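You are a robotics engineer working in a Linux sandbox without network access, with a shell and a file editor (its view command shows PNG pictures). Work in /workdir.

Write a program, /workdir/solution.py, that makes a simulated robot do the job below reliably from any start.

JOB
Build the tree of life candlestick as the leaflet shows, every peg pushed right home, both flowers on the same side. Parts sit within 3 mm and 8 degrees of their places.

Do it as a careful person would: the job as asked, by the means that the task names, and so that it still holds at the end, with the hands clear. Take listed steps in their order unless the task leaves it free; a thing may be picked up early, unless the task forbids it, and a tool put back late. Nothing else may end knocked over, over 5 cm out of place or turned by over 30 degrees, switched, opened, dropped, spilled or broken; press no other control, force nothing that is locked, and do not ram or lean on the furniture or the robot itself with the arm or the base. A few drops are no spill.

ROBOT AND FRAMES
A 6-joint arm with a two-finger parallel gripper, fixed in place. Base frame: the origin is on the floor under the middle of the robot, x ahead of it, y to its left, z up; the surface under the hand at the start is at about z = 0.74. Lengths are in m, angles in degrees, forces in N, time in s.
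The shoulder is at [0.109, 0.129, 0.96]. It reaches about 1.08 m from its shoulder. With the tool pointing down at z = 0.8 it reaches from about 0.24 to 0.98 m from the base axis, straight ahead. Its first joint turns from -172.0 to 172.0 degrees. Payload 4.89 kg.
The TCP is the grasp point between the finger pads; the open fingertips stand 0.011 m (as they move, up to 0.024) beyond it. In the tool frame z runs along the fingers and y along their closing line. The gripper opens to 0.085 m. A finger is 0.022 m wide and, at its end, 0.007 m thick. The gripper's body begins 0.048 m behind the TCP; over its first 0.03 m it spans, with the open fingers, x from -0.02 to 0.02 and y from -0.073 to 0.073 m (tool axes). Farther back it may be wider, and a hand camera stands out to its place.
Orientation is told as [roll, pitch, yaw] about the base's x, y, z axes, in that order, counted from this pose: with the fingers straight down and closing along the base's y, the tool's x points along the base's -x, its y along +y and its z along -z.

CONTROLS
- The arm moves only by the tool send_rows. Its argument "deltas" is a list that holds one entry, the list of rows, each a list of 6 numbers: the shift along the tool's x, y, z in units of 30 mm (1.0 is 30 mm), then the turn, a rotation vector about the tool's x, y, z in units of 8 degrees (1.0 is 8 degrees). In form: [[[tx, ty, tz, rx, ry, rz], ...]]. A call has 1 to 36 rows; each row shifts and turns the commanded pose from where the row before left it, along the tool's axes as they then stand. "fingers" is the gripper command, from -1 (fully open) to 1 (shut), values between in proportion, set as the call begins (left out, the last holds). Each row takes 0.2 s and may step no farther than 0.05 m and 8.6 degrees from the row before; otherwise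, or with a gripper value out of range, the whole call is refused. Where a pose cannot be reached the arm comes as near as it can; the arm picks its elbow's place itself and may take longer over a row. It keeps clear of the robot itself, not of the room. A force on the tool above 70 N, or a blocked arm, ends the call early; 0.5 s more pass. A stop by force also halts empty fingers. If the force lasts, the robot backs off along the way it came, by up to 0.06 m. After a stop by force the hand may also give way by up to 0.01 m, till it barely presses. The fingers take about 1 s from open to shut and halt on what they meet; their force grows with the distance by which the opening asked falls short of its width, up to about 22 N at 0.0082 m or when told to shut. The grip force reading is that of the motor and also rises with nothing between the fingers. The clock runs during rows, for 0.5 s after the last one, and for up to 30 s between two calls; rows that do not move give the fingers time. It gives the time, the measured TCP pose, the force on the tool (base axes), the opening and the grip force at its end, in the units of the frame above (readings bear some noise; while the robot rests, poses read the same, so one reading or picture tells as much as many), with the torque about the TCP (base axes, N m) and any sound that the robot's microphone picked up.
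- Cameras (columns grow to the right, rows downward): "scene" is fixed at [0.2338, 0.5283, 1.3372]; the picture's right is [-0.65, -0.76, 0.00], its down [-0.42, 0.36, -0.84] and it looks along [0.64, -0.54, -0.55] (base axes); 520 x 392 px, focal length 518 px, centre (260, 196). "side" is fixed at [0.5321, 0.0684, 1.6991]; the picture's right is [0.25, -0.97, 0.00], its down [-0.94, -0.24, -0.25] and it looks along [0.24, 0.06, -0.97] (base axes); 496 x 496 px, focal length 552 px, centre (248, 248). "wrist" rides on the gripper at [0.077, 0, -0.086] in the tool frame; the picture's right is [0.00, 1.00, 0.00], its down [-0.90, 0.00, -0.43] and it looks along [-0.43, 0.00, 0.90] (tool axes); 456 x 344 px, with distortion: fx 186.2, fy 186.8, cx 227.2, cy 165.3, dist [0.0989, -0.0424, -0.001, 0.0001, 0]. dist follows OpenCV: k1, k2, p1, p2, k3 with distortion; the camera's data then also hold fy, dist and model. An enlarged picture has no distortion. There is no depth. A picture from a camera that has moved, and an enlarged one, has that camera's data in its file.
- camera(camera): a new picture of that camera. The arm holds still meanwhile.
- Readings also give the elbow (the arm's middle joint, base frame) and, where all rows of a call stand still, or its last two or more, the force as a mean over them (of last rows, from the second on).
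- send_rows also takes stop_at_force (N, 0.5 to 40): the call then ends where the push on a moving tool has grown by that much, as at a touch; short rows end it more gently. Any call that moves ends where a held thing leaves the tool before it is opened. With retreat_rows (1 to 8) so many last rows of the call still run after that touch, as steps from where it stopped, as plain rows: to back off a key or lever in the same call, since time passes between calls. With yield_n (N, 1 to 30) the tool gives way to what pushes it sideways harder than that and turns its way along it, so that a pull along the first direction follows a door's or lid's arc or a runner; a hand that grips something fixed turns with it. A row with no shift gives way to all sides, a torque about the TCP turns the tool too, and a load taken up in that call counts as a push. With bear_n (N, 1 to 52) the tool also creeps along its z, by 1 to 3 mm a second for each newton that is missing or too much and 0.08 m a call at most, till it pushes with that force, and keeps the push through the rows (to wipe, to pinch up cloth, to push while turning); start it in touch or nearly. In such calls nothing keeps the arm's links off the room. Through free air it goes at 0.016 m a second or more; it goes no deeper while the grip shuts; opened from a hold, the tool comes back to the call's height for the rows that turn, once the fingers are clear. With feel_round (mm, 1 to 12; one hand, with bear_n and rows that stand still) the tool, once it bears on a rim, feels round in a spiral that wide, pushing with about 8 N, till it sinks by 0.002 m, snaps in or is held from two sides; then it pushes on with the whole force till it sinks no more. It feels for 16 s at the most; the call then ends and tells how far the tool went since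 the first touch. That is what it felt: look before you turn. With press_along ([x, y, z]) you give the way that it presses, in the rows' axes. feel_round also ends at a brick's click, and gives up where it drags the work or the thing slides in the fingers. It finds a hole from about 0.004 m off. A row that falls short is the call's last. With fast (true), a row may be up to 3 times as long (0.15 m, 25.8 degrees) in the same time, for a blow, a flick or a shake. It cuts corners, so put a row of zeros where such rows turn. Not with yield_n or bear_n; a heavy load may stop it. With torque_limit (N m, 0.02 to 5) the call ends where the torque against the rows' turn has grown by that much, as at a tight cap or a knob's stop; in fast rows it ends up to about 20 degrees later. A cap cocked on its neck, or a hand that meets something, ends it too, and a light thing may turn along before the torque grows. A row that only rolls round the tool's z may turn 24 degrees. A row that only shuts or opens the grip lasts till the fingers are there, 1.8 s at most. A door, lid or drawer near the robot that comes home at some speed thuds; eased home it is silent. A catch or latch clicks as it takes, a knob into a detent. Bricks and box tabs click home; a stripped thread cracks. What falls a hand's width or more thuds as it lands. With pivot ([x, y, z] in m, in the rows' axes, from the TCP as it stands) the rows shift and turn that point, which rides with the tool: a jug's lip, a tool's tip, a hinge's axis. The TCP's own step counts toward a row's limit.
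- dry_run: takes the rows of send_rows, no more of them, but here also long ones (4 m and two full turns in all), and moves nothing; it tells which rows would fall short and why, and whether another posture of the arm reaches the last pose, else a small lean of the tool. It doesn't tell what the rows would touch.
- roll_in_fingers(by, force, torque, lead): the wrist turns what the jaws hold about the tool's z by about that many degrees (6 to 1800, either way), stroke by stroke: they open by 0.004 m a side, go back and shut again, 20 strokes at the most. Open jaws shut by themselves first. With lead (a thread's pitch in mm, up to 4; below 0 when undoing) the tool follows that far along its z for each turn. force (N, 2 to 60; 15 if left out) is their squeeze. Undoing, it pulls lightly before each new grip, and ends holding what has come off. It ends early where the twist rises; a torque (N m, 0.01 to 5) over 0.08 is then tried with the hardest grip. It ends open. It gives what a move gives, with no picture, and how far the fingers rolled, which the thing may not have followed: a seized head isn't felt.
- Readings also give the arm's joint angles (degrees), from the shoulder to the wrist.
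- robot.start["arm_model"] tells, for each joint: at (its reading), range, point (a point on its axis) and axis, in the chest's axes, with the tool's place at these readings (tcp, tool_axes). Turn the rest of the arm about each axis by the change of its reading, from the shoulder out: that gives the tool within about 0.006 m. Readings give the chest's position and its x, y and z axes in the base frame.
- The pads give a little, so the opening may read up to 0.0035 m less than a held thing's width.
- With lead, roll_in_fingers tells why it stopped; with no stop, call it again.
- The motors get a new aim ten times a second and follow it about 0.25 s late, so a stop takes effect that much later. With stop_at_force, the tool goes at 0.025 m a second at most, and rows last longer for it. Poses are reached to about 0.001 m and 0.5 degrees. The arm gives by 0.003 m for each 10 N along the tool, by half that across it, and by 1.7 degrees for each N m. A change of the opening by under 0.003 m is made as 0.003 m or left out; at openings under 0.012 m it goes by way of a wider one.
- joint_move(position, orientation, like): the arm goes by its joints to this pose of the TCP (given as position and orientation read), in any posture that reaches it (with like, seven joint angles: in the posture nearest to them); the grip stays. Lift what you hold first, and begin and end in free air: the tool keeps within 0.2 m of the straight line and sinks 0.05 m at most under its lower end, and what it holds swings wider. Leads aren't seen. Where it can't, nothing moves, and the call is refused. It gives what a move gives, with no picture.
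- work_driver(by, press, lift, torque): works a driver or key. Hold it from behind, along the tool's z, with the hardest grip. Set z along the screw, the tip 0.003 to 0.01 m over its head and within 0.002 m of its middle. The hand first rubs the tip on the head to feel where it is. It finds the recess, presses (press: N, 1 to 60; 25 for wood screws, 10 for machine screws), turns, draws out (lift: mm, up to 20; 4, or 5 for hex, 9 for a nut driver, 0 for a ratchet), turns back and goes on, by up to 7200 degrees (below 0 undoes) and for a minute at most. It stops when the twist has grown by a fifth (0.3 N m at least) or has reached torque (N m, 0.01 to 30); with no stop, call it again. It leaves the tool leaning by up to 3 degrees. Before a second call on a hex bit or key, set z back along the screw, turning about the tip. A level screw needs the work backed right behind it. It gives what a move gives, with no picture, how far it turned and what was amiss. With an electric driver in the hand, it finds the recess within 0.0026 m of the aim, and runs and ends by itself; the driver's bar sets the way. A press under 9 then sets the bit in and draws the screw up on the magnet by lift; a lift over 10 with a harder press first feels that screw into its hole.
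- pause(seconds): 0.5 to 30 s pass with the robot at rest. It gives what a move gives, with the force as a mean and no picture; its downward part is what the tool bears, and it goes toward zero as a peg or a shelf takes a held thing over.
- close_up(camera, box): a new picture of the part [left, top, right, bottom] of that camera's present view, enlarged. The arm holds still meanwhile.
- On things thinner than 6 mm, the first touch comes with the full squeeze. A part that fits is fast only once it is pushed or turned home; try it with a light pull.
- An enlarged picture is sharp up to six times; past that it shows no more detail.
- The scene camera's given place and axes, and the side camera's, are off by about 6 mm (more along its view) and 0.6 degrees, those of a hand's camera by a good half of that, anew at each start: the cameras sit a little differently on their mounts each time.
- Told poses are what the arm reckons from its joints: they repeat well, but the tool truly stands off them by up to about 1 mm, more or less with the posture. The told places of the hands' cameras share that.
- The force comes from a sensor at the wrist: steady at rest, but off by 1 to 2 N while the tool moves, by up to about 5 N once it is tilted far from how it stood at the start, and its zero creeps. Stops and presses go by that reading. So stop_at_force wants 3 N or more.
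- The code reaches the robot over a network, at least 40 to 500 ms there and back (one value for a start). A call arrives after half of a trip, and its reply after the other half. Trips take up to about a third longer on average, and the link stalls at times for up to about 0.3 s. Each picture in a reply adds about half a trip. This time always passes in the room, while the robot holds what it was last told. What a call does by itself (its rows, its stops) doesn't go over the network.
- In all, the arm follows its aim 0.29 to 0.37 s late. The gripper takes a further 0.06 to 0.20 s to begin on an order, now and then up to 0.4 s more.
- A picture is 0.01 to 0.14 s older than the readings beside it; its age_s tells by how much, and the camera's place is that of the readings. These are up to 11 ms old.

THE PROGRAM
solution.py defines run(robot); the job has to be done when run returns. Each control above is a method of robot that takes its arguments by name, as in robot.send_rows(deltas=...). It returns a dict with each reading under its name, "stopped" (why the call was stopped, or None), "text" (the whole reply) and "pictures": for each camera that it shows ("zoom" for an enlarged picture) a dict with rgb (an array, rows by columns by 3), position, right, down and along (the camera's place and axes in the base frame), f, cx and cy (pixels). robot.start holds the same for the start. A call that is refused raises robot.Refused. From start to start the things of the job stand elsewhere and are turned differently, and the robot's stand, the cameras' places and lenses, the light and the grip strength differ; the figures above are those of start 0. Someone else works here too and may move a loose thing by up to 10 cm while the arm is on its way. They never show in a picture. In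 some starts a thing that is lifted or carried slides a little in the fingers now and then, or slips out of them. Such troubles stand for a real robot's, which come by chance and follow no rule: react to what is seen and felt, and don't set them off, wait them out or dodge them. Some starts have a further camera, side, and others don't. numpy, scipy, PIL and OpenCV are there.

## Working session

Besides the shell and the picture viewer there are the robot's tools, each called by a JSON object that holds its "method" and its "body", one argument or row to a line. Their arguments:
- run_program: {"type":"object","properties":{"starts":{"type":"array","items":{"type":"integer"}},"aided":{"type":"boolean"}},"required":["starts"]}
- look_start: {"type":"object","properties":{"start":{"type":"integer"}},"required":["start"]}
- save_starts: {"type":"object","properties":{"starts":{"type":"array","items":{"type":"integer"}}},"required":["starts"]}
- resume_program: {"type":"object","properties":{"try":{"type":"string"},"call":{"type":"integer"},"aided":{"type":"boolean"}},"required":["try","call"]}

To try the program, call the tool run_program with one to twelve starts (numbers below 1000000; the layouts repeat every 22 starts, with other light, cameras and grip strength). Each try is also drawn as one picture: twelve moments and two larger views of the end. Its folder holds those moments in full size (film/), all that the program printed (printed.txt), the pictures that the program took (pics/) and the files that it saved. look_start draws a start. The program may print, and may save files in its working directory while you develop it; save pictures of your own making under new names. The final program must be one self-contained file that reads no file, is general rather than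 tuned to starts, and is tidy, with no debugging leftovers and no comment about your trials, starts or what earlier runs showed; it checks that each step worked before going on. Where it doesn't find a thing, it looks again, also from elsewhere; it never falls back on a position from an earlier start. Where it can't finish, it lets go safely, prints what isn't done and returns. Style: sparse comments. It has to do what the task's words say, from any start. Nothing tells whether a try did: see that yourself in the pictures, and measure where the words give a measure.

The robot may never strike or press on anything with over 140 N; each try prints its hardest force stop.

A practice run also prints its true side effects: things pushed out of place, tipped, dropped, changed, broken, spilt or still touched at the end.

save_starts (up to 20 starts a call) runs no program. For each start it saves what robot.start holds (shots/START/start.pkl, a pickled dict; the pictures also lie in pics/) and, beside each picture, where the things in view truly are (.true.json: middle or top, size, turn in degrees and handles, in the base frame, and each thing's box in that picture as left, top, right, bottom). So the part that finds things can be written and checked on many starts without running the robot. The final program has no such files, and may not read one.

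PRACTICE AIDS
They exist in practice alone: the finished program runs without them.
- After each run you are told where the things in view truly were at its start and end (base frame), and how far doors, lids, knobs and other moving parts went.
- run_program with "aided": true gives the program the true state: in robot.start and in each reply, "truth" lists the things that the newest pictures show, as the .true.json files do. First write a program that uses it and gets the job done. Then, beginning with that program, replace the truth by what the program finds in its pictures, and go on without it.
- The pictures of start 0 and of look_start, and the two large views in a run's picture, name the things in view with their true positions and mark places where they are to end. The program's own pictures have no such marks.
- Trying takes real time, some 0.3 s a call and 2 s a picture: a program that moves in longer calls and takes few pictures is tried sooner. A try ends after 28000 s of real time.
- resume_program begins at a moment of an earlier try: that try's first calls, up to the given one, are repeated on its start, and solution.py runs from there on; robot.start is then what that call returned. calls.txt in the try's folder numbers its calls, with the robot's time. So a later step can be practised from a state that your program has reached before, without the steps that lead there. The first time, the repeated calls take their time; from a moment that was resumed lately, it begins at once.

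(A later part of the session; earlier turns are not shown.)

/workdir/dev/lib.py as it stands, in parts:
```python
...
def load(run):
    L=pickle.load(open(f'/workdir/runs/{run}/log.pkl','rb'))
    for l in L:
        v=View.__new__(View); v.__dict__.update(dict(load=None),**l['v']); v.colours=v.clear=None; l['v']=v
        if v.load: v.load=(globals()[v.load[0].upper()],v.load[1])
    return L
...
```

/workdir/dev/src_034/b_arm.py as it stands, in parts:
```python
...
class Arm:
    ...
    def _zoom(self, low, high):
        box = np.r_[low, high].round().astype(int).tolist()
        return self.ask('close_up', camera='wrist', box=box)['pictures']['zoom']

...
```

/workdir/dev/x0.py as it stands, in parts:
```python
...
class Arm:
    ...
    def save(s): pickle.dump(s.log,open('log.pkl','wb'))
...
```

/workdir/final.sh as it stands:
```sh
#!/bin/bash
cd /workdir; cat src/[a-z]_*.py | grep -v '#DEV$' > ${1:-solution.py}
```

{"method": "run_program", "body": {
  "starts": [120,121,122,123,124,125,126,127,128,129]
}}

```text
start 120: the program ran to its end; ended at 1618 s after 775 calls; force stops 0; side effects: none; picture: runs/037_start120/film.png
truly, at the start (base frame, m): candlestick foot middle [0.743, -0.07, 0.755], turned -38.0 degrees; clay trunk middle [0.614, -0.082, 0.802], turned 99.0 degrees; clay bough middle [0.541, 0.086, 0.784], turned 70.0 degrees; clay wreath middle [0.61, 0.106, 0.809], turned 70.0 degrees; clay bird middle [0.977, -0.081, 0.758], turned 97.0 degrees; candle socket middle [0.657, -0.125, 0.753], turned -7.0 degrees; candle middle [0.877, -0.097, 0.78], turned -40.0 degrees; clay flower middle [0.817, -0.169, 0.763], turned -40.0 degrees; candle socket middle [0.842, 0.023, 0.753], turned 132.0 degrees;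 candle middle [0.917, -0.13, 0.78], turned -40.0 degrees; clay flower middle [0.73, -0.289, 0.754], turned 170.0 degrees; pegged painting block middle [0.569, 0.076, 0.756], turned -20.0 degrees; clay ash dish middle [0.481, 0.191, 0.748], turned -45.0 degrees; incense packet middle [0.407, 0.117, 0.749], turned 41.0 degrees; brown mailer right inner wall middle [0.356, 0.216, 0.741], turned to 0.0 degrees (shut 90.0, open 0.0); brown mailer right wall top middle [0.332, 0.241, 0.741], turned to 0.0 degrees (shut 90.0, open 0.0)
truly, at the end (base frame, m): candlestick foot middle [0.743, -0.07, 0.755], turned -38.0 degrees; clay trunk middle [0.743, -0.071, 0.814], turned -38.0 degrees; clay bough middle [0.743, -0.071, 0.852], turned -38.0 degrees; clay wreath middle [0.743, -0.071, 0.903], turned 142.0 degrees; clay bird middle [0.744, -0.071, 0.959], turned -39.0 degrees; candle socket middle [0.691, -0.031, 0.876], turned 26.0 degrees; candle middle [0.691, -0.031, 0.91], turned 38.0 degrees; clay flower middle [0.711, -0.054, 0.844], turned 141.0 degrees; candle socket middle [0.794, -0.112, 0.876], turned 91.0 degrees; candle middle [0.794, -0.111, 0.91], turned 36.0 degrees; clay flower middle [0.766, -0.099, 0.844], turned -40.0 degrees; pegged painting block middle [0.569, 0.076, 0.756], turned -20.0 degrees
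truly, parts that move: brown mailer right inner wall turns from 90 (shut) to 0 (open) degrees: 0 at the start, 0 to 0 on the way, 0 at the end; brown mailer right wall top turns from 90 (shut) to 0 (open) degrees: 0 at the start, 0 to 0 on the way, 0 at the end
Looking again: the flower is not where it was.
Looking again: not home: left flower.
The candlestick is built.

start 121: the program ran to its end; ended at 1073 s after 617 calls; force stops 0; side effects: none; picture: runs/037_start121/film.png
truly, at the start (base frame, m): candlestick foot middle [0.734, 0.071, 0.755], turned 173.0 degrees; clay trunk middle [0.627, 0.122, 0.802], turned -144.0 degrees; clay bough middle [0.529, 0.228, 0.784], turned 52.0 degrees; clay wreath middle [0.601, 0.225, 0.809], turned 52.0 degrees; clay bird middle [0.932, 0.07, 0.758], turned 111.0 degrees; candle socket middle [0.557, -0.079, 0.753], turned -120.0 degrees; candle middle [0.839, 0.006, 0.78], turned -45.0 degrees; clay flower middle [0.772, -0.061, 0.763], turned -45.0 degrees; candle socket middle [0.876, -0.097, 0.753], turned 63.0 degrees; candle middle [0.875, -0.031, 0.78], turned -45.0 degrees; clay flower middle [0.706, -0.167, 0.754], turned 158.0 degrees; drilled painting block middle [0.806, -0.064, 0.749], turned -45.0 degrees; pegged painting block middle [0.553, 0.209, 0.756], turned -38.0 degrees; incense packet middle [0.371, 0.223, 0.749], turned 41.0 degrees; clay ash dish middle [0.445, 0.297, 0.748], turned -45.0 degrees
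truly, at the end (base frame, m): candlestick foot middle [0.734, 0.071, 0.755], turned 173.0 degrees; clay trunk middle [0.733, 0.071, 0.814], turned -7.0 degrees; clay bough middle [0.733, 0.071, 0.852], turned 173.0 degrees; clay wreath middle [0.733, 0.071, 0.903], turned 173.0 degrees; clay bird middle [0.735, 0.071, 0.959], turned -5.0 degrees; candle socket middle [0.798, 0.063, 0.876], turned -60.0 degrees; candle middle [0.798, 0.063, 0.91], turned 160.0 degrees; clay flower middle [0.696, 0.068, 0.844], turned 172.0 degrees; candle socket middle [0.668, 0.078, 0.876], turned 127.0 degrees; candle middle [0.668, 0.078, 0.91], turned -113.0 degrees; clay flower middle [0.768, 0.06, 0.844], turned -21.0 degrees
truly, parts that move: brown mailer right inner wall turns from 90 (shut) to 0 (open) degrees: 0 at the start, 0 to 0 on the way, 0 at the end; brown mailer right lid wing turns from 90 (shut) to 0 (open) degrees: 0 at the start, 0 to 0 on the way, 0 at the end
The candlestick is built.

start 122: the program did not end by itself; ended at 68 s after 44 calls; force stops 0; side effects: none; picture: runs/037_start122/film.png
truly, at the start (base frame, m): candlestick foot middle [0.65, 0.041, 0.755], turned 71.0 degrees; clay trunk middle [0.768, 0.21, 0.802], turned -161.0 degrees; clay bough middle [0.506, 0.163, 0.784], turned 55.0 degrees; clay wreath middle [0.578, 0.165, 0.809], turned 55.0 degrees; clay bird middle [0.818, 0.163, 0.758], turned -80.0 degrees; candle socket middle [0.756, 0.139, 0.753], turned 144.0 degrees; candle middle [0.83, 0.011, 0.78], turned -55.0 degrees; clay flower middle [0.675, -0.086, 0.749], turned -143.0 degrees; candle socket middle [0.972, 0.065, 0.753], turned 162.0 degrees; candle middle [0.86, -0.032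, 0.78], turned -55.0 degrees; clay flower middle [0.926, -0.045, 0.754], turned 132.0 degrees; incense packet middle [0.407, 0.258, 0.749], turned 41.0 degrees; brown mailer right inner wall middle [0.356, 0.358, 0.741], turned to 0.0 degrees (shut 90.0, open 0.0); brown mailer right wall top middle [0.332, 0.382, 0.741], turned to 0.0 degrees (shut 90.0, open 0.0); clay ash dish middle [0.481, 0.332, 0.748], turned -45.0 degrees; brown mailer right outer wall middle [0.308, 0.407, 0.741], turned to -0.0 degrees (shut 90.0, open 0.0)
truly, at the end (base frame, m): candlestick foot middle [0.65, 0.041, 0.755], turned 71.0 degrees; clay trunk middle [0.768, 0.21, 0.802], turned -161.0 degrees; clay bough middle [0.506, 0.163, 0.784], turned 55.0 degrees; clay wreath middle [0.578, 0.165, 0.809], turned 55.0 degrees; clay bird middle [0.818, 0.163, 0.758], turned -80.0 degrees; candle socket middle [0.756, 0.139, 0.753], turned 144.0 degrees; candle middle [0.83, 0.011, 0.78], turned -55.0 degrees; clay flower middle [0.675, -0.086, 0.749], turned -143.0 degrees; candle socket middle [0.972, 0.065, 0.753], turned 162.0 degrees; candle middle [0.86, -0.032, 0.78], turned -55.0 degrees; clay flower middle [0.926, -0.045, 0.754], turned 132.0 degrees; candlestick leaflet middle [0.912, 0.358, 0.873], turned -46.0 degrees; pegged painting block middle [0.531, 0.146, 0.756], turned -35.0 degrees; drilled painting block middle [0.786, -0.052, 0.749], turned -55.0 degrees; clay ash dish middle [0.481, 0.332, 0.748], turned -45.0 degrees; incense packet middle [0.407, 0.258, 0.749], turned 41.0 degrees
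truly, parts that move: brown mailer right inner wall turns from 90 (shut) to 0 (open) degrees: 0 at the start, 0 to 0 on the way, 0 at the end; brown mailer right wall top turns from 90 (shut) to 0 (open) degrees: 0 at the start, 0 to 0 on the way, 0 at the end; brown mailer right outer wall turns from 90 (shut) to 0 (open) degrees: -0 at the start, -0 to -0 on the way, -0 at the end

start 123: the program ran to its end; ended at 1136 s after 599 calls; force stops 0; side effects: none; picture: runs/037_start123/film.png
truly, at the start (base frame, m): candlestick foot middle [0.762, 0.049, 0.755], turned 159.0 degrees; clay trunk middle [0.609, -0.079, 0.802], turned 117.0 degrees; clay bough middle [0.575, 0.188, 0.784], turned 79.0 degrees; clay wreath middle [0.64, 0.218, 0.809], turned 79.0 degrees; clay bird middle [0.792, -0.189, 0.758], turned 2.0 degrees; candle socket middle [0.662, -0.064, 0.753], turned -3.0 degrees; candle middle [0.886, 0.015, 0.78], turned -44.0 degrees; clay flower middle [0.59, -0.155, 0.754], turned 43.0 degrees; candle socket middle [0.54, -0.062, 0.753], turned 180.0 degrees; candle middle [0.924, -0.022, 0.78], turned -44.0 degrees; clay flower middle [0.71, -0.205, 0.754], turned 108.0 degrees; incense packet middle [0.371, 0.152, 0.749], turned 41.0 degrees
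truly, at the end (base frame, m): candlestick foot middle [0.762, 0.049, 0.755], turned 159.0 degrees; clay trunk middle [0.762, 0.05, 0.814], turned 160.0 degrees; clay bough middle [0.762, 0.05, 0.852], turned 158.0 degrees; clay wreath middle [0.762, 0.05, 0.903], turned -21.0 degrees; clay bird middle [0.763, 0.05, 0.959], turned -19.0 degrees; candle socket middle [0.822, 0.025, 0.876], turned 150.0 degrees; candle middle [0.701, 0.075, 0.91], turned 177.0 degrees; clay flower middle [0.792, 0.03, 0.844], turned 143.0 degrees; candle socket middle [0.7, 0.074, 0.876], turned 123.0 degrees; candle middle [0.822, 0.024, 0.91], turned -110.0 degrees; clay flower middle [0.725, 0.057, 0.844], turned 143.0 degrees
truly, parts that move: brown mailer right inner wall turns from 90 (shut) to 0 (open) degrees: 0 at the start, 0 to 0 on the way, 0 at the end; brown mailer right wall top turns from 90 (shut) to 0 (open) degrees: 0 at the start, 0 to 0 on the way, 0 at the end
The candlestick is built.

start 124: the program ran to its end; ended at 1444 s after 601 calls; force stops 0; side effects: none; picture: runs/037_start124/film.png
truly, at the start (base frame, m): candlestick foot middle [0.821, 0.12, 0.755], turned 126.0 degrees; clay trunk middle [0.805, 0.239, 0.802], turned -44.0 degrees; clay bough middle [0.583, 0.195, 0.784], turned 30.0 degrees; clay wreath middle [0.649, 0.166, 0.809], turned 30.0 degrees; clay bird middle [0.964, 0.047, 0.758], turned -162.0 degrees; candle socket middle [0.736, -0.081, 0.753], turned -98.0 degrees; candle middle [0.909, 0.006, 0.78], turned -45.0 degrees; clay flower middle [0.731, 0.026, 0.754], turned -78.0 degrees; candle socket middle [0.692, 0.083, 0.753], turned 15.0 degrees; candle middle [0.946, -0.031, 0.78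], turned -45.0 degrees; clay flower middle [0.88, -0.098, 0.763], turned -45.0 degrees; pegged painting block middle [0.598, 0.169, 0.756], turned -60.0 degrees; incense packet middle [0.442, 0.223, 0.749], turned 41.0 degrees; clay ash dish middle [0.516, 0.297, 0.748], turned -45.0 degrees; brown mailer right inner wall middle [0.392, 0.322, 0.741], turned to 0.0 degrees (shut 90.0, open 0.0); brown mailer right wall top middle [0.368, 0.347, 0.741], turned to 0.0 degrees (shut 90.0, open 0.0)
truly, at the end (base frame, m): candlestick foot middle [0.82, 0.12, 0.755], turned 126.0 degrees; clay trunk middle [0.82, 0.12, 0.814], turned -53.0 degrees; clay bough middle [0.82, 0.12, 0.852], turned 126.0 degrees; clay wreath middle [0.82, 0.12, 0.903], turned 127.0 degrees; clay bird middle [0.82, 0.119, 0.959], turned -54.0 degrees; candle socket middle [0.859, 0.067, 0.876], turned 131.0 degrees; candle middle [0.859, 0.067, 0.91], turned -41.0 degrees; clay flower middle [0.793, 0.144, 0.844], turned 122.0 degrees; candle socket middle [0.781, 0.173, 0.876], turned -108.0 degrees; candle middle [0.781, 0.173, 0.91], turned -161.0 degrees; clay flower middle [0.836, 0.087, 0.844], turned 122.0 degrees
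truly, parts that move: brown mailer right inner wall turns from 90 (shut) to 0 (open) degrees: 0 at the start, 0 to 0 on the way, 0 at the end; brown mailer right wall top turns from 90 (shut) to 0 (open) degrees: 0 at the start, 0 to 0 on the way, 0 at the end
The candlestick is built.

start 125: the program ran to its end; ended at 1431 s after 590 calls; force stops 0; side effects: none; picture: runs/037_start125/film.png
truly, at the start (base frame, m): candlestick foot middle [0.647, -0.05, 0.755], turned 86.0 degrees; clay trunk middle [0.753, 0.179, 0.802], turned 109.0 degrees; clay bough middle [0.525, 0.12, 0.784], turned 51.0 degrees; clay wreath middle [0.597, 0.117, 0.809], turned 51.0 degrees; clay bird middle [0.845, 0.061, 0.758], turned 96.0 degrees; candle socket middle [0.99, -0.035, 0.753], turned 75.0 degrees; candle middle [0.874, -0.03, 0.78], turned -45.0 degrees; clay flower middle [0.773, -0.203, 0.754], turned -90.0 degrees; candle socket middle [0.781, 0.002, 0.753], turned -9.0 degrees; candle middle [0.911, -0.066, 0.78], turned -45.0 degrees; clay flower middle [0.917, -0.181, 0.753], turned 153.0 degrees; pegged painting block middle [0.548, 0.102, 0.756], turned -39.0 degrees; incense packet middle [0.407, 0.187, 0.749], turned 41.0 degrees
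truly, at the end (base frame, m): candlestick foot middle [0.647, -0.05, 0.755], turned 86.0 degrees; clay trunk middle [0.648, -0.05, 0.814], turned 86.0 degrees; clay bough middle [0.647, -0.05, 0.852], turned -94.0 degrees; clay wreath middle [0.648, -0.05, 0.903], turned 86.0 degrees; clay bird middle [0.647, -0.051, 0.959], turned -94.0 degrees; candle socket middle [0.642, -0.116, 0.876], turned 139.0 degrees; candle middle [0.642, -0.115, 0.91], turned -77.0 degrees; clay flower middle [0.643, -0.014, 0.844], turned 87.0 degrees; candle socket middle [0.651, 0.016, 0.876], turned 0.0 degrees; candle middle [0.651, 0.016, 0.91], turned 146.0 degrees; clay flower middle [0.638, -0.086, 0.844], turned 101.0 degrees; pegged painting block middle [0.548, 0.102, 0.756], turned -39.0 degrees
truly, parts that move: brown mailer right inner wall turns from 90 (shut) to 0 (open) degrees: 0 at the start, 0 to 0 on the way, 0 at the end; brown mailer right wall top turns from 90 (shut) to 0 (open) degrees: 0 at the start, 0 to 0 on the way, 0 at the end
The candlestick is built.

start 126: the program ran to its end; ended at 1383 s after 591 calls; force stops 0; side effects: none; picture: runs/037_start126/film.png
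truly, at the start (base frame, m): candlestick foot middle [0.77, 0.119, 0.755], turned 133.0 degrees; clay trunk middle [0.597, 0.1, 0.802], turned 18.0 degrees; clay bough middle [0.639, 0.262, 0.784], turned 70.0 degrees; clay wreath middle [0.707, 0.282, 0.809], turned 70.0 degrees; clay bird middle [0.705, -0.07, 0.758], turned 148.0 degrees; candle socket middle [0.829, 0.23, 0.753], turned -131.0 degrees; candle middle [0.866, 0.055, 0.78], turned -40.0 degrees; clay flower middle [0.711, -0.016, 0.754], turned -54.0 degrees; candle socket middle [0.656, 0.045, 0.753], turned -53.0 degrees; candle middle [0.906, 0.022, 0.78], turned -40.0 degrees; clay flower middle [0.719, -0.175, 0.754], turned -12.0 degrees
truly, at the end (base frame, m): candlestick foot middle [0.77, 0.119, 0.755], turned 133.0 degrees; clay trunk middle [0.77, 0.118, 0.814], turned -47.0 degrees; clay bough middle [0.77, 0.118, 0.852], turned -47.0 degrees; clay wreath middle [0.77, 0.118, 0.903], turned -47.0 degrees; clay bird middle [0.771, 0.117, 0.959], turned -48.0 degrees; candle socket middle [0.725, 0.166, 0.876], turned 12.0 degrees; candle middle [0.815, 0.071, 0.91], turned -43.0 degrees; clay flower middle [0.741, 0.14, 0.844], turned 134.0 degrees; candle socket middle [0.815, 0.07, 0.876], turned -82.0 degrees; candle middle [0.725, 0.166, 0.91], turned 177.0 degrees; clay flower middle [0.79, 0.087, 0.844], turned 128.0 degrees
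truly, parts that move: brown mailer right inner wall turns from 90 (shut) to 0 (open) degrees: 0 at the start, 0 to 0 on the way, 0 at the end; brown mailer right wall top turns from 90 (shut) to 0 (open) degrees: 0 at the start, 0 to 0 on the way, 0 at the end
The candlestick is built.

start 127: the program ran to its end; ended at 1438 s after 647 calls; force stops 0; side effects: none; picture: runs/037_start127/film.png
truly, at the start (base frame, m): candlestick foot middle [0.827, 0.015, 0.755], turned -50.0 degrees; clay trunk middle [0.741, -0.067, 0.802], turned 94.0 degrees; clay bough middle [0.698, 0.243, 0.784], turned 28.0 degrees; clay wreath middle [0.762, 0.212, 0.809], turned 28.0 degrees; clay bird middle [0.729, 0.068, 0.758], turned 175.0 degrees; candle socket middle [0.702, -0.133, 0.753], turned -10.0 degrees; candle middle [0.937, -0.034, 0.78], turned -48.0 degrees; clay flower middle [0.781, -0.182, 0.754], turned 54.0 degrees; candle socket middle [0.917, 0.051, 0.753], turned -142.0 degrees; candle middle [0.972, -0.073, 0.78], turned -48.0 degrees; clay flower middle [0.95, -0.15, 0.754], turned 121.0 degrees; incense packet middle [0.477, 0.187, 0.749], turned 41.0 degrees; brown mailer right inner wall middle [0.427, 0.287, 0.741], turned to 0.0 degrees (shut 90.0, open 0.0); brown mailer right wall top middle [0.403, 0.311, 0.741], turned to 0.0 degrees (shut 90.0, open 0.0); brown mailer right front ear middle [0.311, 0.284, 0.741], turned to -0.0 degrees (shut 90.0, open 0.0); brown mailer right outer wall middle [0.378, 0.336, 0.741], turned to -0.0 degrees (shut 90.0, open 0.0)
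truly, at the end (base frame, m): candlestick foot middle [0.827, 0.015, 0.755], turned -50.0 degrees; clay trunk middle [0.827, 0.015, 0.814], turned 131.0 degrees; clay bough middle [0.827, 0.015, 0.852], turned -51.0 degrees; clay wreath middle [0.827, 0.015, 0.903], turned 130.0 degrees; clay bird middle [0.829, 0.014, 0.959], turned -49.0 degrees; candle socket middle [0.868, -0.036, 0.876], turned 152.0 degrees; candle middle [0.868, -0.036, 0.91], turned -138.0 degrees; clay flower middle [0.845, -0.018, 0.844], turned 130.0 degrees; candle socket middle [0.785, 0.065, 0.876], turned -135.0 degrees; candle middle [0.785, 0.065, 0.91], turned -150.0 degrees; clay flower middle [0.799, 0.038, 0.844], turned -55.0 degrees
truly, parts that move: brown mailer right inner wall turns from 90 (shut) to 0 (open) degrees: 0 at the start, 0 to 0 on the way, 0 at the end; brown mailer right wall top turns from 90 (shut) to 0 (open) degrees: 0 at the start, 0 to 0 on the way, 0 at the end; brown mailer right front ear turns from 90 (shut) to 0 (open) degrees: -0 at the start, -0 to -0 on the way, -0 at the end; brown mailer right outer wall turns from 90 (shut) to 0 (open) degrees: -0 at the start, -0 to -0 on the way, -0 at the end
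The candlestick is built.

start 128: the program ran to its end; ended at 1053 s after 589 calls; force stops 0; side effects: none; picture: runs/037_start128/film.png
truly, at the start (base frame, m): candlestick foot middle [0.783, 0.177, 0.755], turned -121.0 degrees; clay trunk middle [0.549, 0.296, 0.802], turned 136.0 degrees; clay bough middle [0.588, 0.235, 0.784], turned 49.0 degrees; clay wreath middle [0.66, 0.229, 0.809], turned 49.0 degrees; clay bird middle [0.699, 0.051, 0.758], turned 81.0 degrees; candle socket middle [0.484, 0.152, 0.753], turned -39.0 degrees; candle middle [0.909, 0.067, 0.78], turned -40.0 degrees; clay flower middle [0.664, 0.004, 0.754], turned 52.0 degrees; candle socket middle [0.615, 0.026, 0.753], turned -173.0 degrees; candle middle [0.949, 0.034, 0.78], turned -40.0 degrees; clay flower middle [0.771, -0.104, 0.754], turned -172.0 degrees; pegged painting block middle [0.611, 0.216, 0.756], turned -41.0 degrees; drilled painting block middle [0.883, -0.005, 0.749], turned -40.0 degrees
truly, at the end (base frame, m): candlestick foot middle [0.783, 0.177, 0.755], turned -121.0 degrees; clay trunk middle [0.782, 0.177, 0.814], turned -120.0 degrees; clay bough middle [0.782, 0.177, 0.852], turned -121.0 degrees; clay wreath middle [0.783, 0.177, 0.903], turned 60.0 degrees; clay bird middle [0.782, 0.176, 0.959], turned -121.0 degrees; candle socket middle [0.748, 0.121, 0.876], turned 177.0 degrees; candle middle [0.816, 0.233, 0.91], turned -44.0 degrees; clay flower middle [0.758, 0.151, 0.844], turned 44.0 degrees; candle socket middle [0.816, 0.233, 0.876], turned 172.0 degrees; candle middle [0.748, 0.121, 0.91], turned 89.0 degrees; clay flower middle [0.795, 0.212, 0.844], turned 74.0 degrees
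truly, parts that move: brown mailer right inner wall turns from 90 (shut) to 0 (open) degrees: 0 at the start, 0 to 0 on the way, 0 at the end; brown mailer right wall top turns from 90 (shut) to 0 (open) degrees: 0 at the start, 0 to 0 on the way, 0 at the end
The candlestick is built.

start 129: the program ran to its end; ended at 1308 s after 597 calls; force stops 0; side effects: none; picture: runs/037_start129/film.png
truly, at the start (base frame, m): candlestick foot middle [0.913, 0.176, 0.755], turned 143.0 degrees; clay trunk middle [0.776, -0.019, 0.802], turned 150.0 degrees; clay bough middle [0.714, 0.274, 0.784], turned 60.0 degrees; clay wreath middle [0.786, 0.281, 0.809], turned 60.0 degrees; clay bird middle [0.806, 0.02, 0.758], turned -7.0 degrees; candle socket middle [0.871, -0.157, 0.753], turned 19.0 degrees; candle middle [1.015, 0.041, 0.78], turned -45.0 degrees; clay flower middle [0.852, 0.1, 0.754], turned -82.0 degrees; candle socket middle [0.88, -0.013, 0.753], turned -115.0 degrees; candle middle [1.052, 0.004, 0.78], turned -45.0 degrees; clay flower middle [0.84, -0.065, 0.754], turned -6.0 degrees; brown mailer right front ear middle [0.382, 0.355, 0.741], turned to -0.0 degrees (shut 90.0, open 0.0); brown mailer front wall middle [0.3, 0.435, 0.741], turned to 0.0 degrees (shut 90.0, open 0.0); brown mailer right outer wall middle [0.449, 0.407, 0.741], turned to -0.0 degrees (shut 90.0, open 0.0); brown mailer middle [0.361, 0.495, 0.741], turned -45.0 degrees; brown mailer right wall top middle [0.474, 0.382, 0.741], turned to 0.0 degrees (shut 90.0, open 0.0)
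truly, at the end (base frame, m): candlestick foot middle [0.915, 0.177, 0.755], turned 145.0 degrees; clay trunk middle [0.915, 0.177, 0.814], turned 146.0 degrees; clay bough middle [0.914, 0.176, 0.852], turned -35.0 degrees; clay wreath middle [0.915, 0.177, 0.903], turned 146.0 degrees; clay bird middle [0.915, 0.176, 0.959], turned -35.0 degrees; candle socket middle [0.968, 0.139, 0.876], turned -27.0 degrees; candle middle [0.861, 0.215, 0.91], turned -81.0 degrees; clay flower middle [0.94, 0.15, 0.844], turned 141.0 degrees; candle socket middle [0.861, 0.215, 0.876], turned -78.0 degrees; candle middle [0.969, 0.139, 0.91], turned 11.0 degrees; clay flower middle [0.881, 0.191, 0.844], turned 141.0 degrees
truly, parts that move: brown mailer right front ear turns from 90 (shut) to 0 (open) degrees: -0 at the start, -0 to -0 on the way, -0 at the end; brown mailer front wall turns from 90 (shut) to 0 (open) degrees: 0 at the start, 0 to 0 on the way, 0 at the end; brown mailer right outer wall turns from 90 (shut) to 0 (open) degrees: -0 at the start, -0 to -0 on the way, -0 at the end; brown mailer right wall top turns from 90 (shut) to 0 (open) degrees: 0 at the start, 0 to 0 on the way, 0 at the end; brown mailer right inner wall turns from 90 (shut) to 0 (open) degrees: 0 at the start, 0 to 0 on the way, 0 at the end
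The candlestick is built.
```

```bash
cd /workdir; ls -la --time-style=full-iso runs/037_start122 runs/037_start121 runs/037_start123 | cut -c20-; cat runs/037_start122/printed.txt; tail -22 runs/037_start122/calls.txt | tr '\n' ';'; ls -la --time-style=full-iso runs/037_start122/pics | tail -5; (dmesg 2>/dev/null | tail -5); free -m; cat /sys/fs/cgroup/memory.events /sys/fs/cgroup/memory.max 2>/dev/null; cat src/z_run.py
```

```text
t agent    4096 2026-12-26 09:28:30.744213565 +0000 .
t agent    4096 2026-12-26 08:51:34.296120079 +0000 ..
t agent   13215 1970-01-01 00:00:00.000000000 +0000 calls.txt
t agent    4096 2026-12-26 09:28:30.448213553 +0000 film
t agent 1583882 1970-01-01 00:00:00.000000000 +0000 film.png
t agent   20480 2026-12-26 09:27:35.238971995 +0000 pics
t agent      26 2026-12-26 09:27:45.493447550 +0000 printed.txt
t agent  101388 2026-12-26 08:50:48.357473392 +0000 solution.py



t agent    4096 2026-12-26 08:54:41.536127977 +0000 .
t agent    4096 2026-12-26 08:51:34.296120079 +0000 ..
t agent     826 1970-01-01 00:00:00.000000000 +0000 calls.txt
t agent    4096 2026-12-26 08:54:41.444127973 +0000 film
t agent 1382891 1970-01-01 00:00:00.000000000 +0000 film.png
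t agent    4096 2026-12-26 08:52:31.608430033 +0000 pics
t agent       0 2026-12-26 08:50:49.904920749 +0000 printed.txt
t agent  101388 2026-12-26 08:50:49.498197908 +0000 solution.py



t agent    4096 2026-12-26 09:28:53.400214521 +0000 .
t agent    4096 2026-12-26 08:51:34.296120079 +0000 ..
t agent   12864 1970-01-01 00:00:00.000000000 +0000 calls.txt
t agent    4096 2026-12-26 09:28:52.664214490 +0000 film
t agent 1679936 1970-01-01 00:00:00.000000000 +0000 film.png
t agent   20480 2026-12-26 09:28:02.094391754 +0000 pics
t agent      26 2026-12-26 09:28:08.994610969 +0000 printed.txt
t agent  101388 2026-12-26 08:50:48.798539297 +0000 solution.py
23 16.4 s close_up;24 16.6 s close_up;25 17.0 s close_up;26 17.1 s close_up;27 17.4 s close_up;28 17.6 s close_up;29 22.4 s send_rows;30 22.6 s close_up;31 25.0 s send_rows;32 25.2 s close_up;33 28.4 s send_rows;34 28.5 s close_up;35 32.2 s send_rows;36 32.3 s close_up;37 40.6 s send_rows;38 41.5 s send_rows;39 41.6 s close_up;40 46.3 s send_rows;41 46.5 s close_up;42 62.5 s send_rows;43 62.6 s close_up;44 68.0 s send_rows;-rw-r--r-- 1 agent agent 227237 1970-01-01 00:00:00.000000000 +0000 044_zoom.png
-rw-r--r-- 1 agent agent    202 1970-01-01 00:00:00.000000000 +0000 047_zoom.json
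-rw-r--r-- 1 agent agent 230741 1970-01-01 00:00:00.000000000 +0000 047_zoom.png
-rw-r--r-- 1 agent agent    200 1970-01-01 00:00:00.000000000 +0000 050_zoom.json
-rw-r--r-- 1 agent agent 228991 1970-01-01 00:00:00.000000000 +0000 050_zoom.png
               total        used        free      shared  buff/cache   available
Mem:            3984         391        3502          13         333        3593
Swap:              0           0           0


def run(robot):
    job = Job(robot)
    job.build()
    job.withdraw()
    left = [step.name for step in job.left_to_do()]
    print(f'Not done: {", ".join(left)}.' if left else 'The candlestick is built.')
```

```bash
cd /workdir && sed -n 1,254p src/h_table.py | grep -v '#DEV$' | sed -n 95,215p
```

```text
        self.overview = views
        if self.leaflet is None:
            balance_white(views)
            self.leaflet = find_leaflet(views)
        if self.leaflet is None:
            raise Trouble('the leaflet is not found')

    def calibrate(self):
        """Finds the foot, and from its dots how the camera sits on the hand."""
        places = candidates(FOOT, self.overview, self.leaflet)
        if not len(places):
            raise Trouble('the foot is not found')
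        foot, first, sights = upright(*places[0]), None, []
        anything = [Box(pose(at=(0.7, 0, TABLE)), (0.6, 0.6, 0.125))]
        for yaw, lean, off in DOT_VIEWS:
            T = looking_at(foot[:3, 3] + off, yaw, lean, 0.27)
            legs = find_path(self.arm.aim, T, self.balls(), self.boxes() + anything)
            if legs is None or not self.arm.travel(legs):
                continue
            view = self.arm.close_up(apply(foot, FOOT.corners), 0.05)
            seen = foot_in(view, foot, [])
            if seen is not None:
                if first is None:
                    first = foot = seen
                seen = seen @ upright(0, 0, 0, 30 * round((yaw_of(first) - yaw_of(seen)) / 30))
                sights.append((view, *match_dots(view, seen, 0.003)))
        if len(sights) < 4:
            raise Trouble('the dots on the foot are not seen')
        error, foot, miss = mount_from_dots(sights, upright(*foot[:2, 3], TABLE, yaw_of(foot)))
        if miss > 0.45:
            raise Trouble('the foot has moved while it was measured')
        self.arm.mount_error = error
        for view in self.overview:
            view.camera = view.told @ error
        self.leaflet = find_leaflet(self.overview)
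        self.tree['foot'] = Part(FOOT, self.facing_us(foot))

    def facing_us(self, foot):
        """Of the foot's two poses, the one whose flower side, -y, is the easier to reach."""
        away = unit((foot[:3, 3] - SHOULDER) * [1, 1, 0]) + 0.4 * self.leaflet[:3, 1]
        return foot if foot[:3, 1] @ away > 0 else foot @ upright(0, 0, 0, 180)

    def seats(self, foot):
        """Where the built parts belong for a pose of the foot."""
        poses = {'foot': foot}
        for step in STEPS:
            if step.name in self.tree:
                poses[step.name] = poses[step.parent] @ step.seat
        return poses

    def levelled(self, name, T):
        """A built part's pose set upright and to the height of its seat."""
        return upright(*T[:2, 3], self.seats(self.tree['foot'].T)[name][2, 3] if name != 'foot' else TABLE, yaw_of(T))

    def fit_foot(self, views, places):
        """Finds the foot where it was or at other places, and its yaw from its dots and what stands on it."""
        foot = self.tree['foot']
        for near in [foot.T[:3, 3], *places]:
            T, met = fit(FOOT, pose(foot.T[:3, :3], near), views, spread((30, 30, 0.5), 0.02),
                         self.boxes(*self.tree.values()), (15, 10, 6, 3, 1.5, 1, 0.8))
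            if met > 0.45:
                break
        else:
            raise Trouble('the foot is not where it was')
        T = foot_yaw(upright(*T[:3, 3], yaw_of(T)), views)
        if len(self.tree) > 1:
            def colour_met(F):
                return sum(likeness(views, apply(seat, self.tree[name].kind.inner), self.tree[name].kind.tint)[0].mean()
                           for name, seat in self.seats(F).items() if name != 'foot') - gap(F, foot.T)[1] / 1500
            T = max((T @ upright(0, 0, 0, 30 * k) for k in range(12)), key=colour_met)
        elif gap(T, foot.T)[0] > 0.003:
            foot.T = T
            T = foot_in(self.views_of([foot], 0.27, (0,), 1)[0], T, [])
            if T is None:
                del self.tree['foot']
                raise Trouble('the hole in the foot is not seen')
            T = self.facing_us(T)
        for name, seat in self.seats(T).items():
            self.tree[name].T = seat

    def fit_tree(self, views, places=()):
        """Fits the built parts to the views from the foot up; gives the names of those that are not home."""
        self.fit_foot(views, places)
        astray = []
        for step in STEPS:
            if step.name not in self.tree:
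                continue
            part, parent = self.tree[step.name], self.tree[step.parent]
            seat = parent.T @ step.seat
            boxes, stiffness = self.boxes(part), spread(2.5, (3, 3, 3 if step.kind.fold == 2 else 12), seat[:3, :3])
            yaws = {FLOWER: (0, 20, 40), BOUGH: (0, 5, -5)}.get(step.kind, [0])
            T, met = max((fit(step.kind, seat @ upright(0, 0, 0, yaw), views, stiffness, boxes,
                              (5, 3.5, 2, 1.3, 1, 0.8)) for yaw in yaws), key=SECOND)
            if step.kind.pale:
                stiffness = spread((0.5, 0.5, 1), (1, 1, 8), seat[:3, :3])
                home = fit(step.kind, seat, views, stiffness, boxes, (2, 1.3, 1, 0.8))
                T, met = home if home[1] > max(met - 0.12, 0.4) else (T, met)
            part.T = T if met > 0.4 else seat
            off, askew = misfit(step, parent.T, T)
            if met < 0.4 or off > 0.0026 or askew > 7.5 or step.parent in astray:
                astray.append(step.name)
        return astray

    def look_at_tree(self, distance=0.27, leans=(22, 40)):
        views = self.views_of(list(self.tree.values()), distance, leans)
        astray = self.fit_tree(views)
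        return astray

    def left_to_do(self):
        return [step for step in STEPS if step.name not in self.tree]

    def survey(self):
        """Looks over the whole table and finds all things anew."""
        self.look_over()
        views = self.overview
        if 'foot' not in self.tree:
            self.calibrate()
        else:
            self.fit_tree(views, candidates(FOOT, views, self.leaflet)[:2])
        self.clutter = find_clutter(views, self.leaflet)
        drilled = find_drilled_block(views)
```

```bash
cd /workdir && ./final.sh && python3 -c "
from PIL import Image, ImageDraw
import glob,json,numpy as np
fs=sorted(glob.glob('runs/037_start120/pics/*_zoom.png'))
keep=[]
for f in fs:
    n=int(f.split('/')[-1][:3]); d=json.load(open(f.replace('.png','.json')))
    if 165<=n<=420 and d['position'][2]<1.15: keep.append(f)
print(len(keep))
fs=keep[:60]
W=Image.new('RGB',(130*10,112*6))
for i,f in enumerate(fs):
    im=Image.open(f).convert('RGB'); im.thumbnail((130,112))
    ImageDraw.Draw(im).text((2,2),f.split('/')[-1][:3],fill='yellow'); W.paste(im,((i%10)*130,(i//10)*112))
W.save('view/f120.png')
"
```

```text
72
```

View /workdir/view/f120.png

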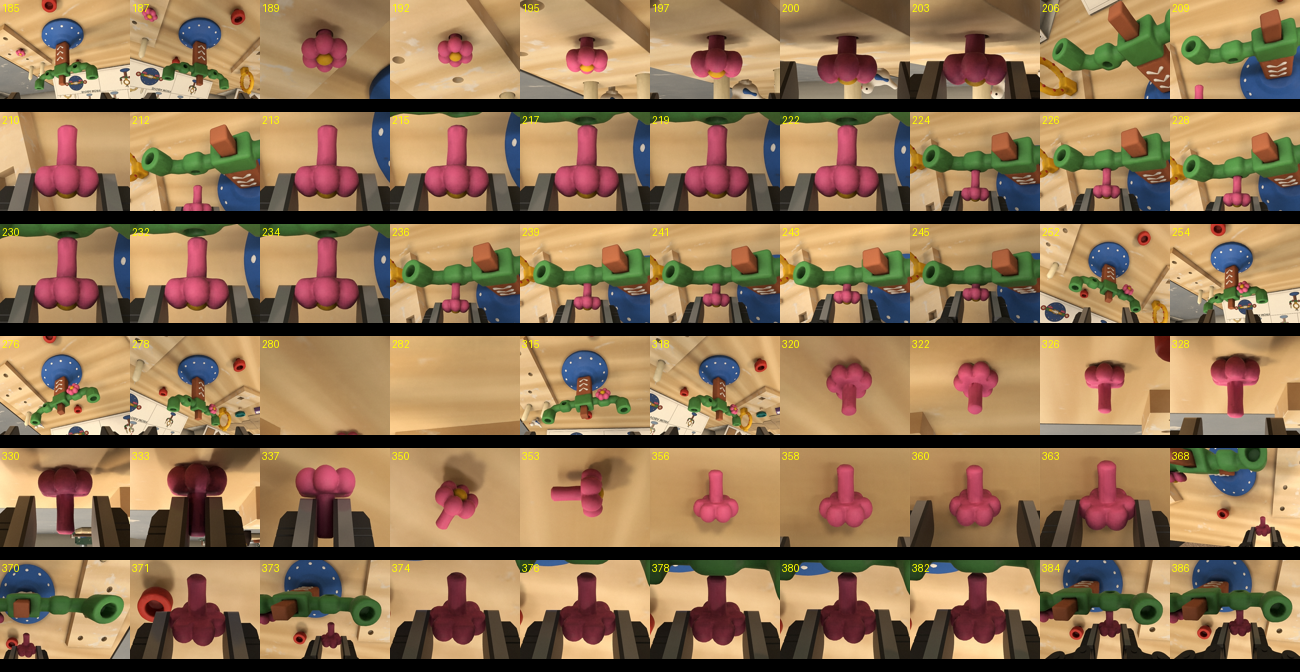

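```bash
cd /workdir && python3 -c "
from PIL import Image, ImageDraw
import glob,json,numpy as np
fs=sorted(glob.glob('runs/037_start120/pics/*_zoom.png'))
keep=[]
for f in fs:
    n=int(f.split('/')[-1][:3]); d=json.load(open(f.replace('.png','.json')))
    if n>395 and 0.99<d['position'][2]<1.17 and abs(d['f'])<900: keep.append((n,round(d['position'][2],2),round(d['f']),f))
print([k[:3] for k in keep][:40])
"
```

```text
[(413, 1.01, 391), (474, 1.01, 458), (481, 1.01, 460), (501, 1.01, 460), (525, 1.03, 346), (528, 1.02, 346), (530, 1.01, 346), (532, 1.01, 346), (534, 1.01, 346), (536, 1.01, 346), (559, 1.05, 363), (648, 1.02, 760), (680, 1.05, 346), (704, 1.02, 575), (707, 1.01, 586), (709, 1.0, 586), (711, 1.0, 586), (713, 1.0, 586), (754, 1.02, 567), (758, 1.0, 571), (760, 1.0, 571), (762, 0.99, 571), (764, 0.99, 571), (806, 1.08, 881), (831, 1.0, 286), (833, 1.0, 282)]
```

```bash
cd /workdir && python3 -c "
from PIL import Image, ImageDraw
import glob,json,numpy as np
fs=sorted(glob.glob('runs/037_start120/pics/*_zoom.png'))
ns=[int(f.split('/')[-1][:3]) for f in fs]; z=[json.load(open(f.replace('.png','.json')))['position'][2] for f in fs]
first=next(i for i in range(len(fs)) if ns[i]>400 and z[i]>1.17)
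last=next(i for i in range(first,len(fs)) if z[i]<1.17)
sel=fs[first-4:first]+fs[last:last+4]
W=Image.new('RGB',(320*4,250*2))
for i,f in enumerate(sel):
    im=Image.open(f).convert('RGB'); im.thumbnail((320,250))
    ImageDraw.Draw(im).text((2,2),f.split('/')[-1][:3],fill='yellow'); W.paste(im,((i%4)*320,(i//4)*250))
W.save('view/f120.png')
"
```

```text
(no output)
```

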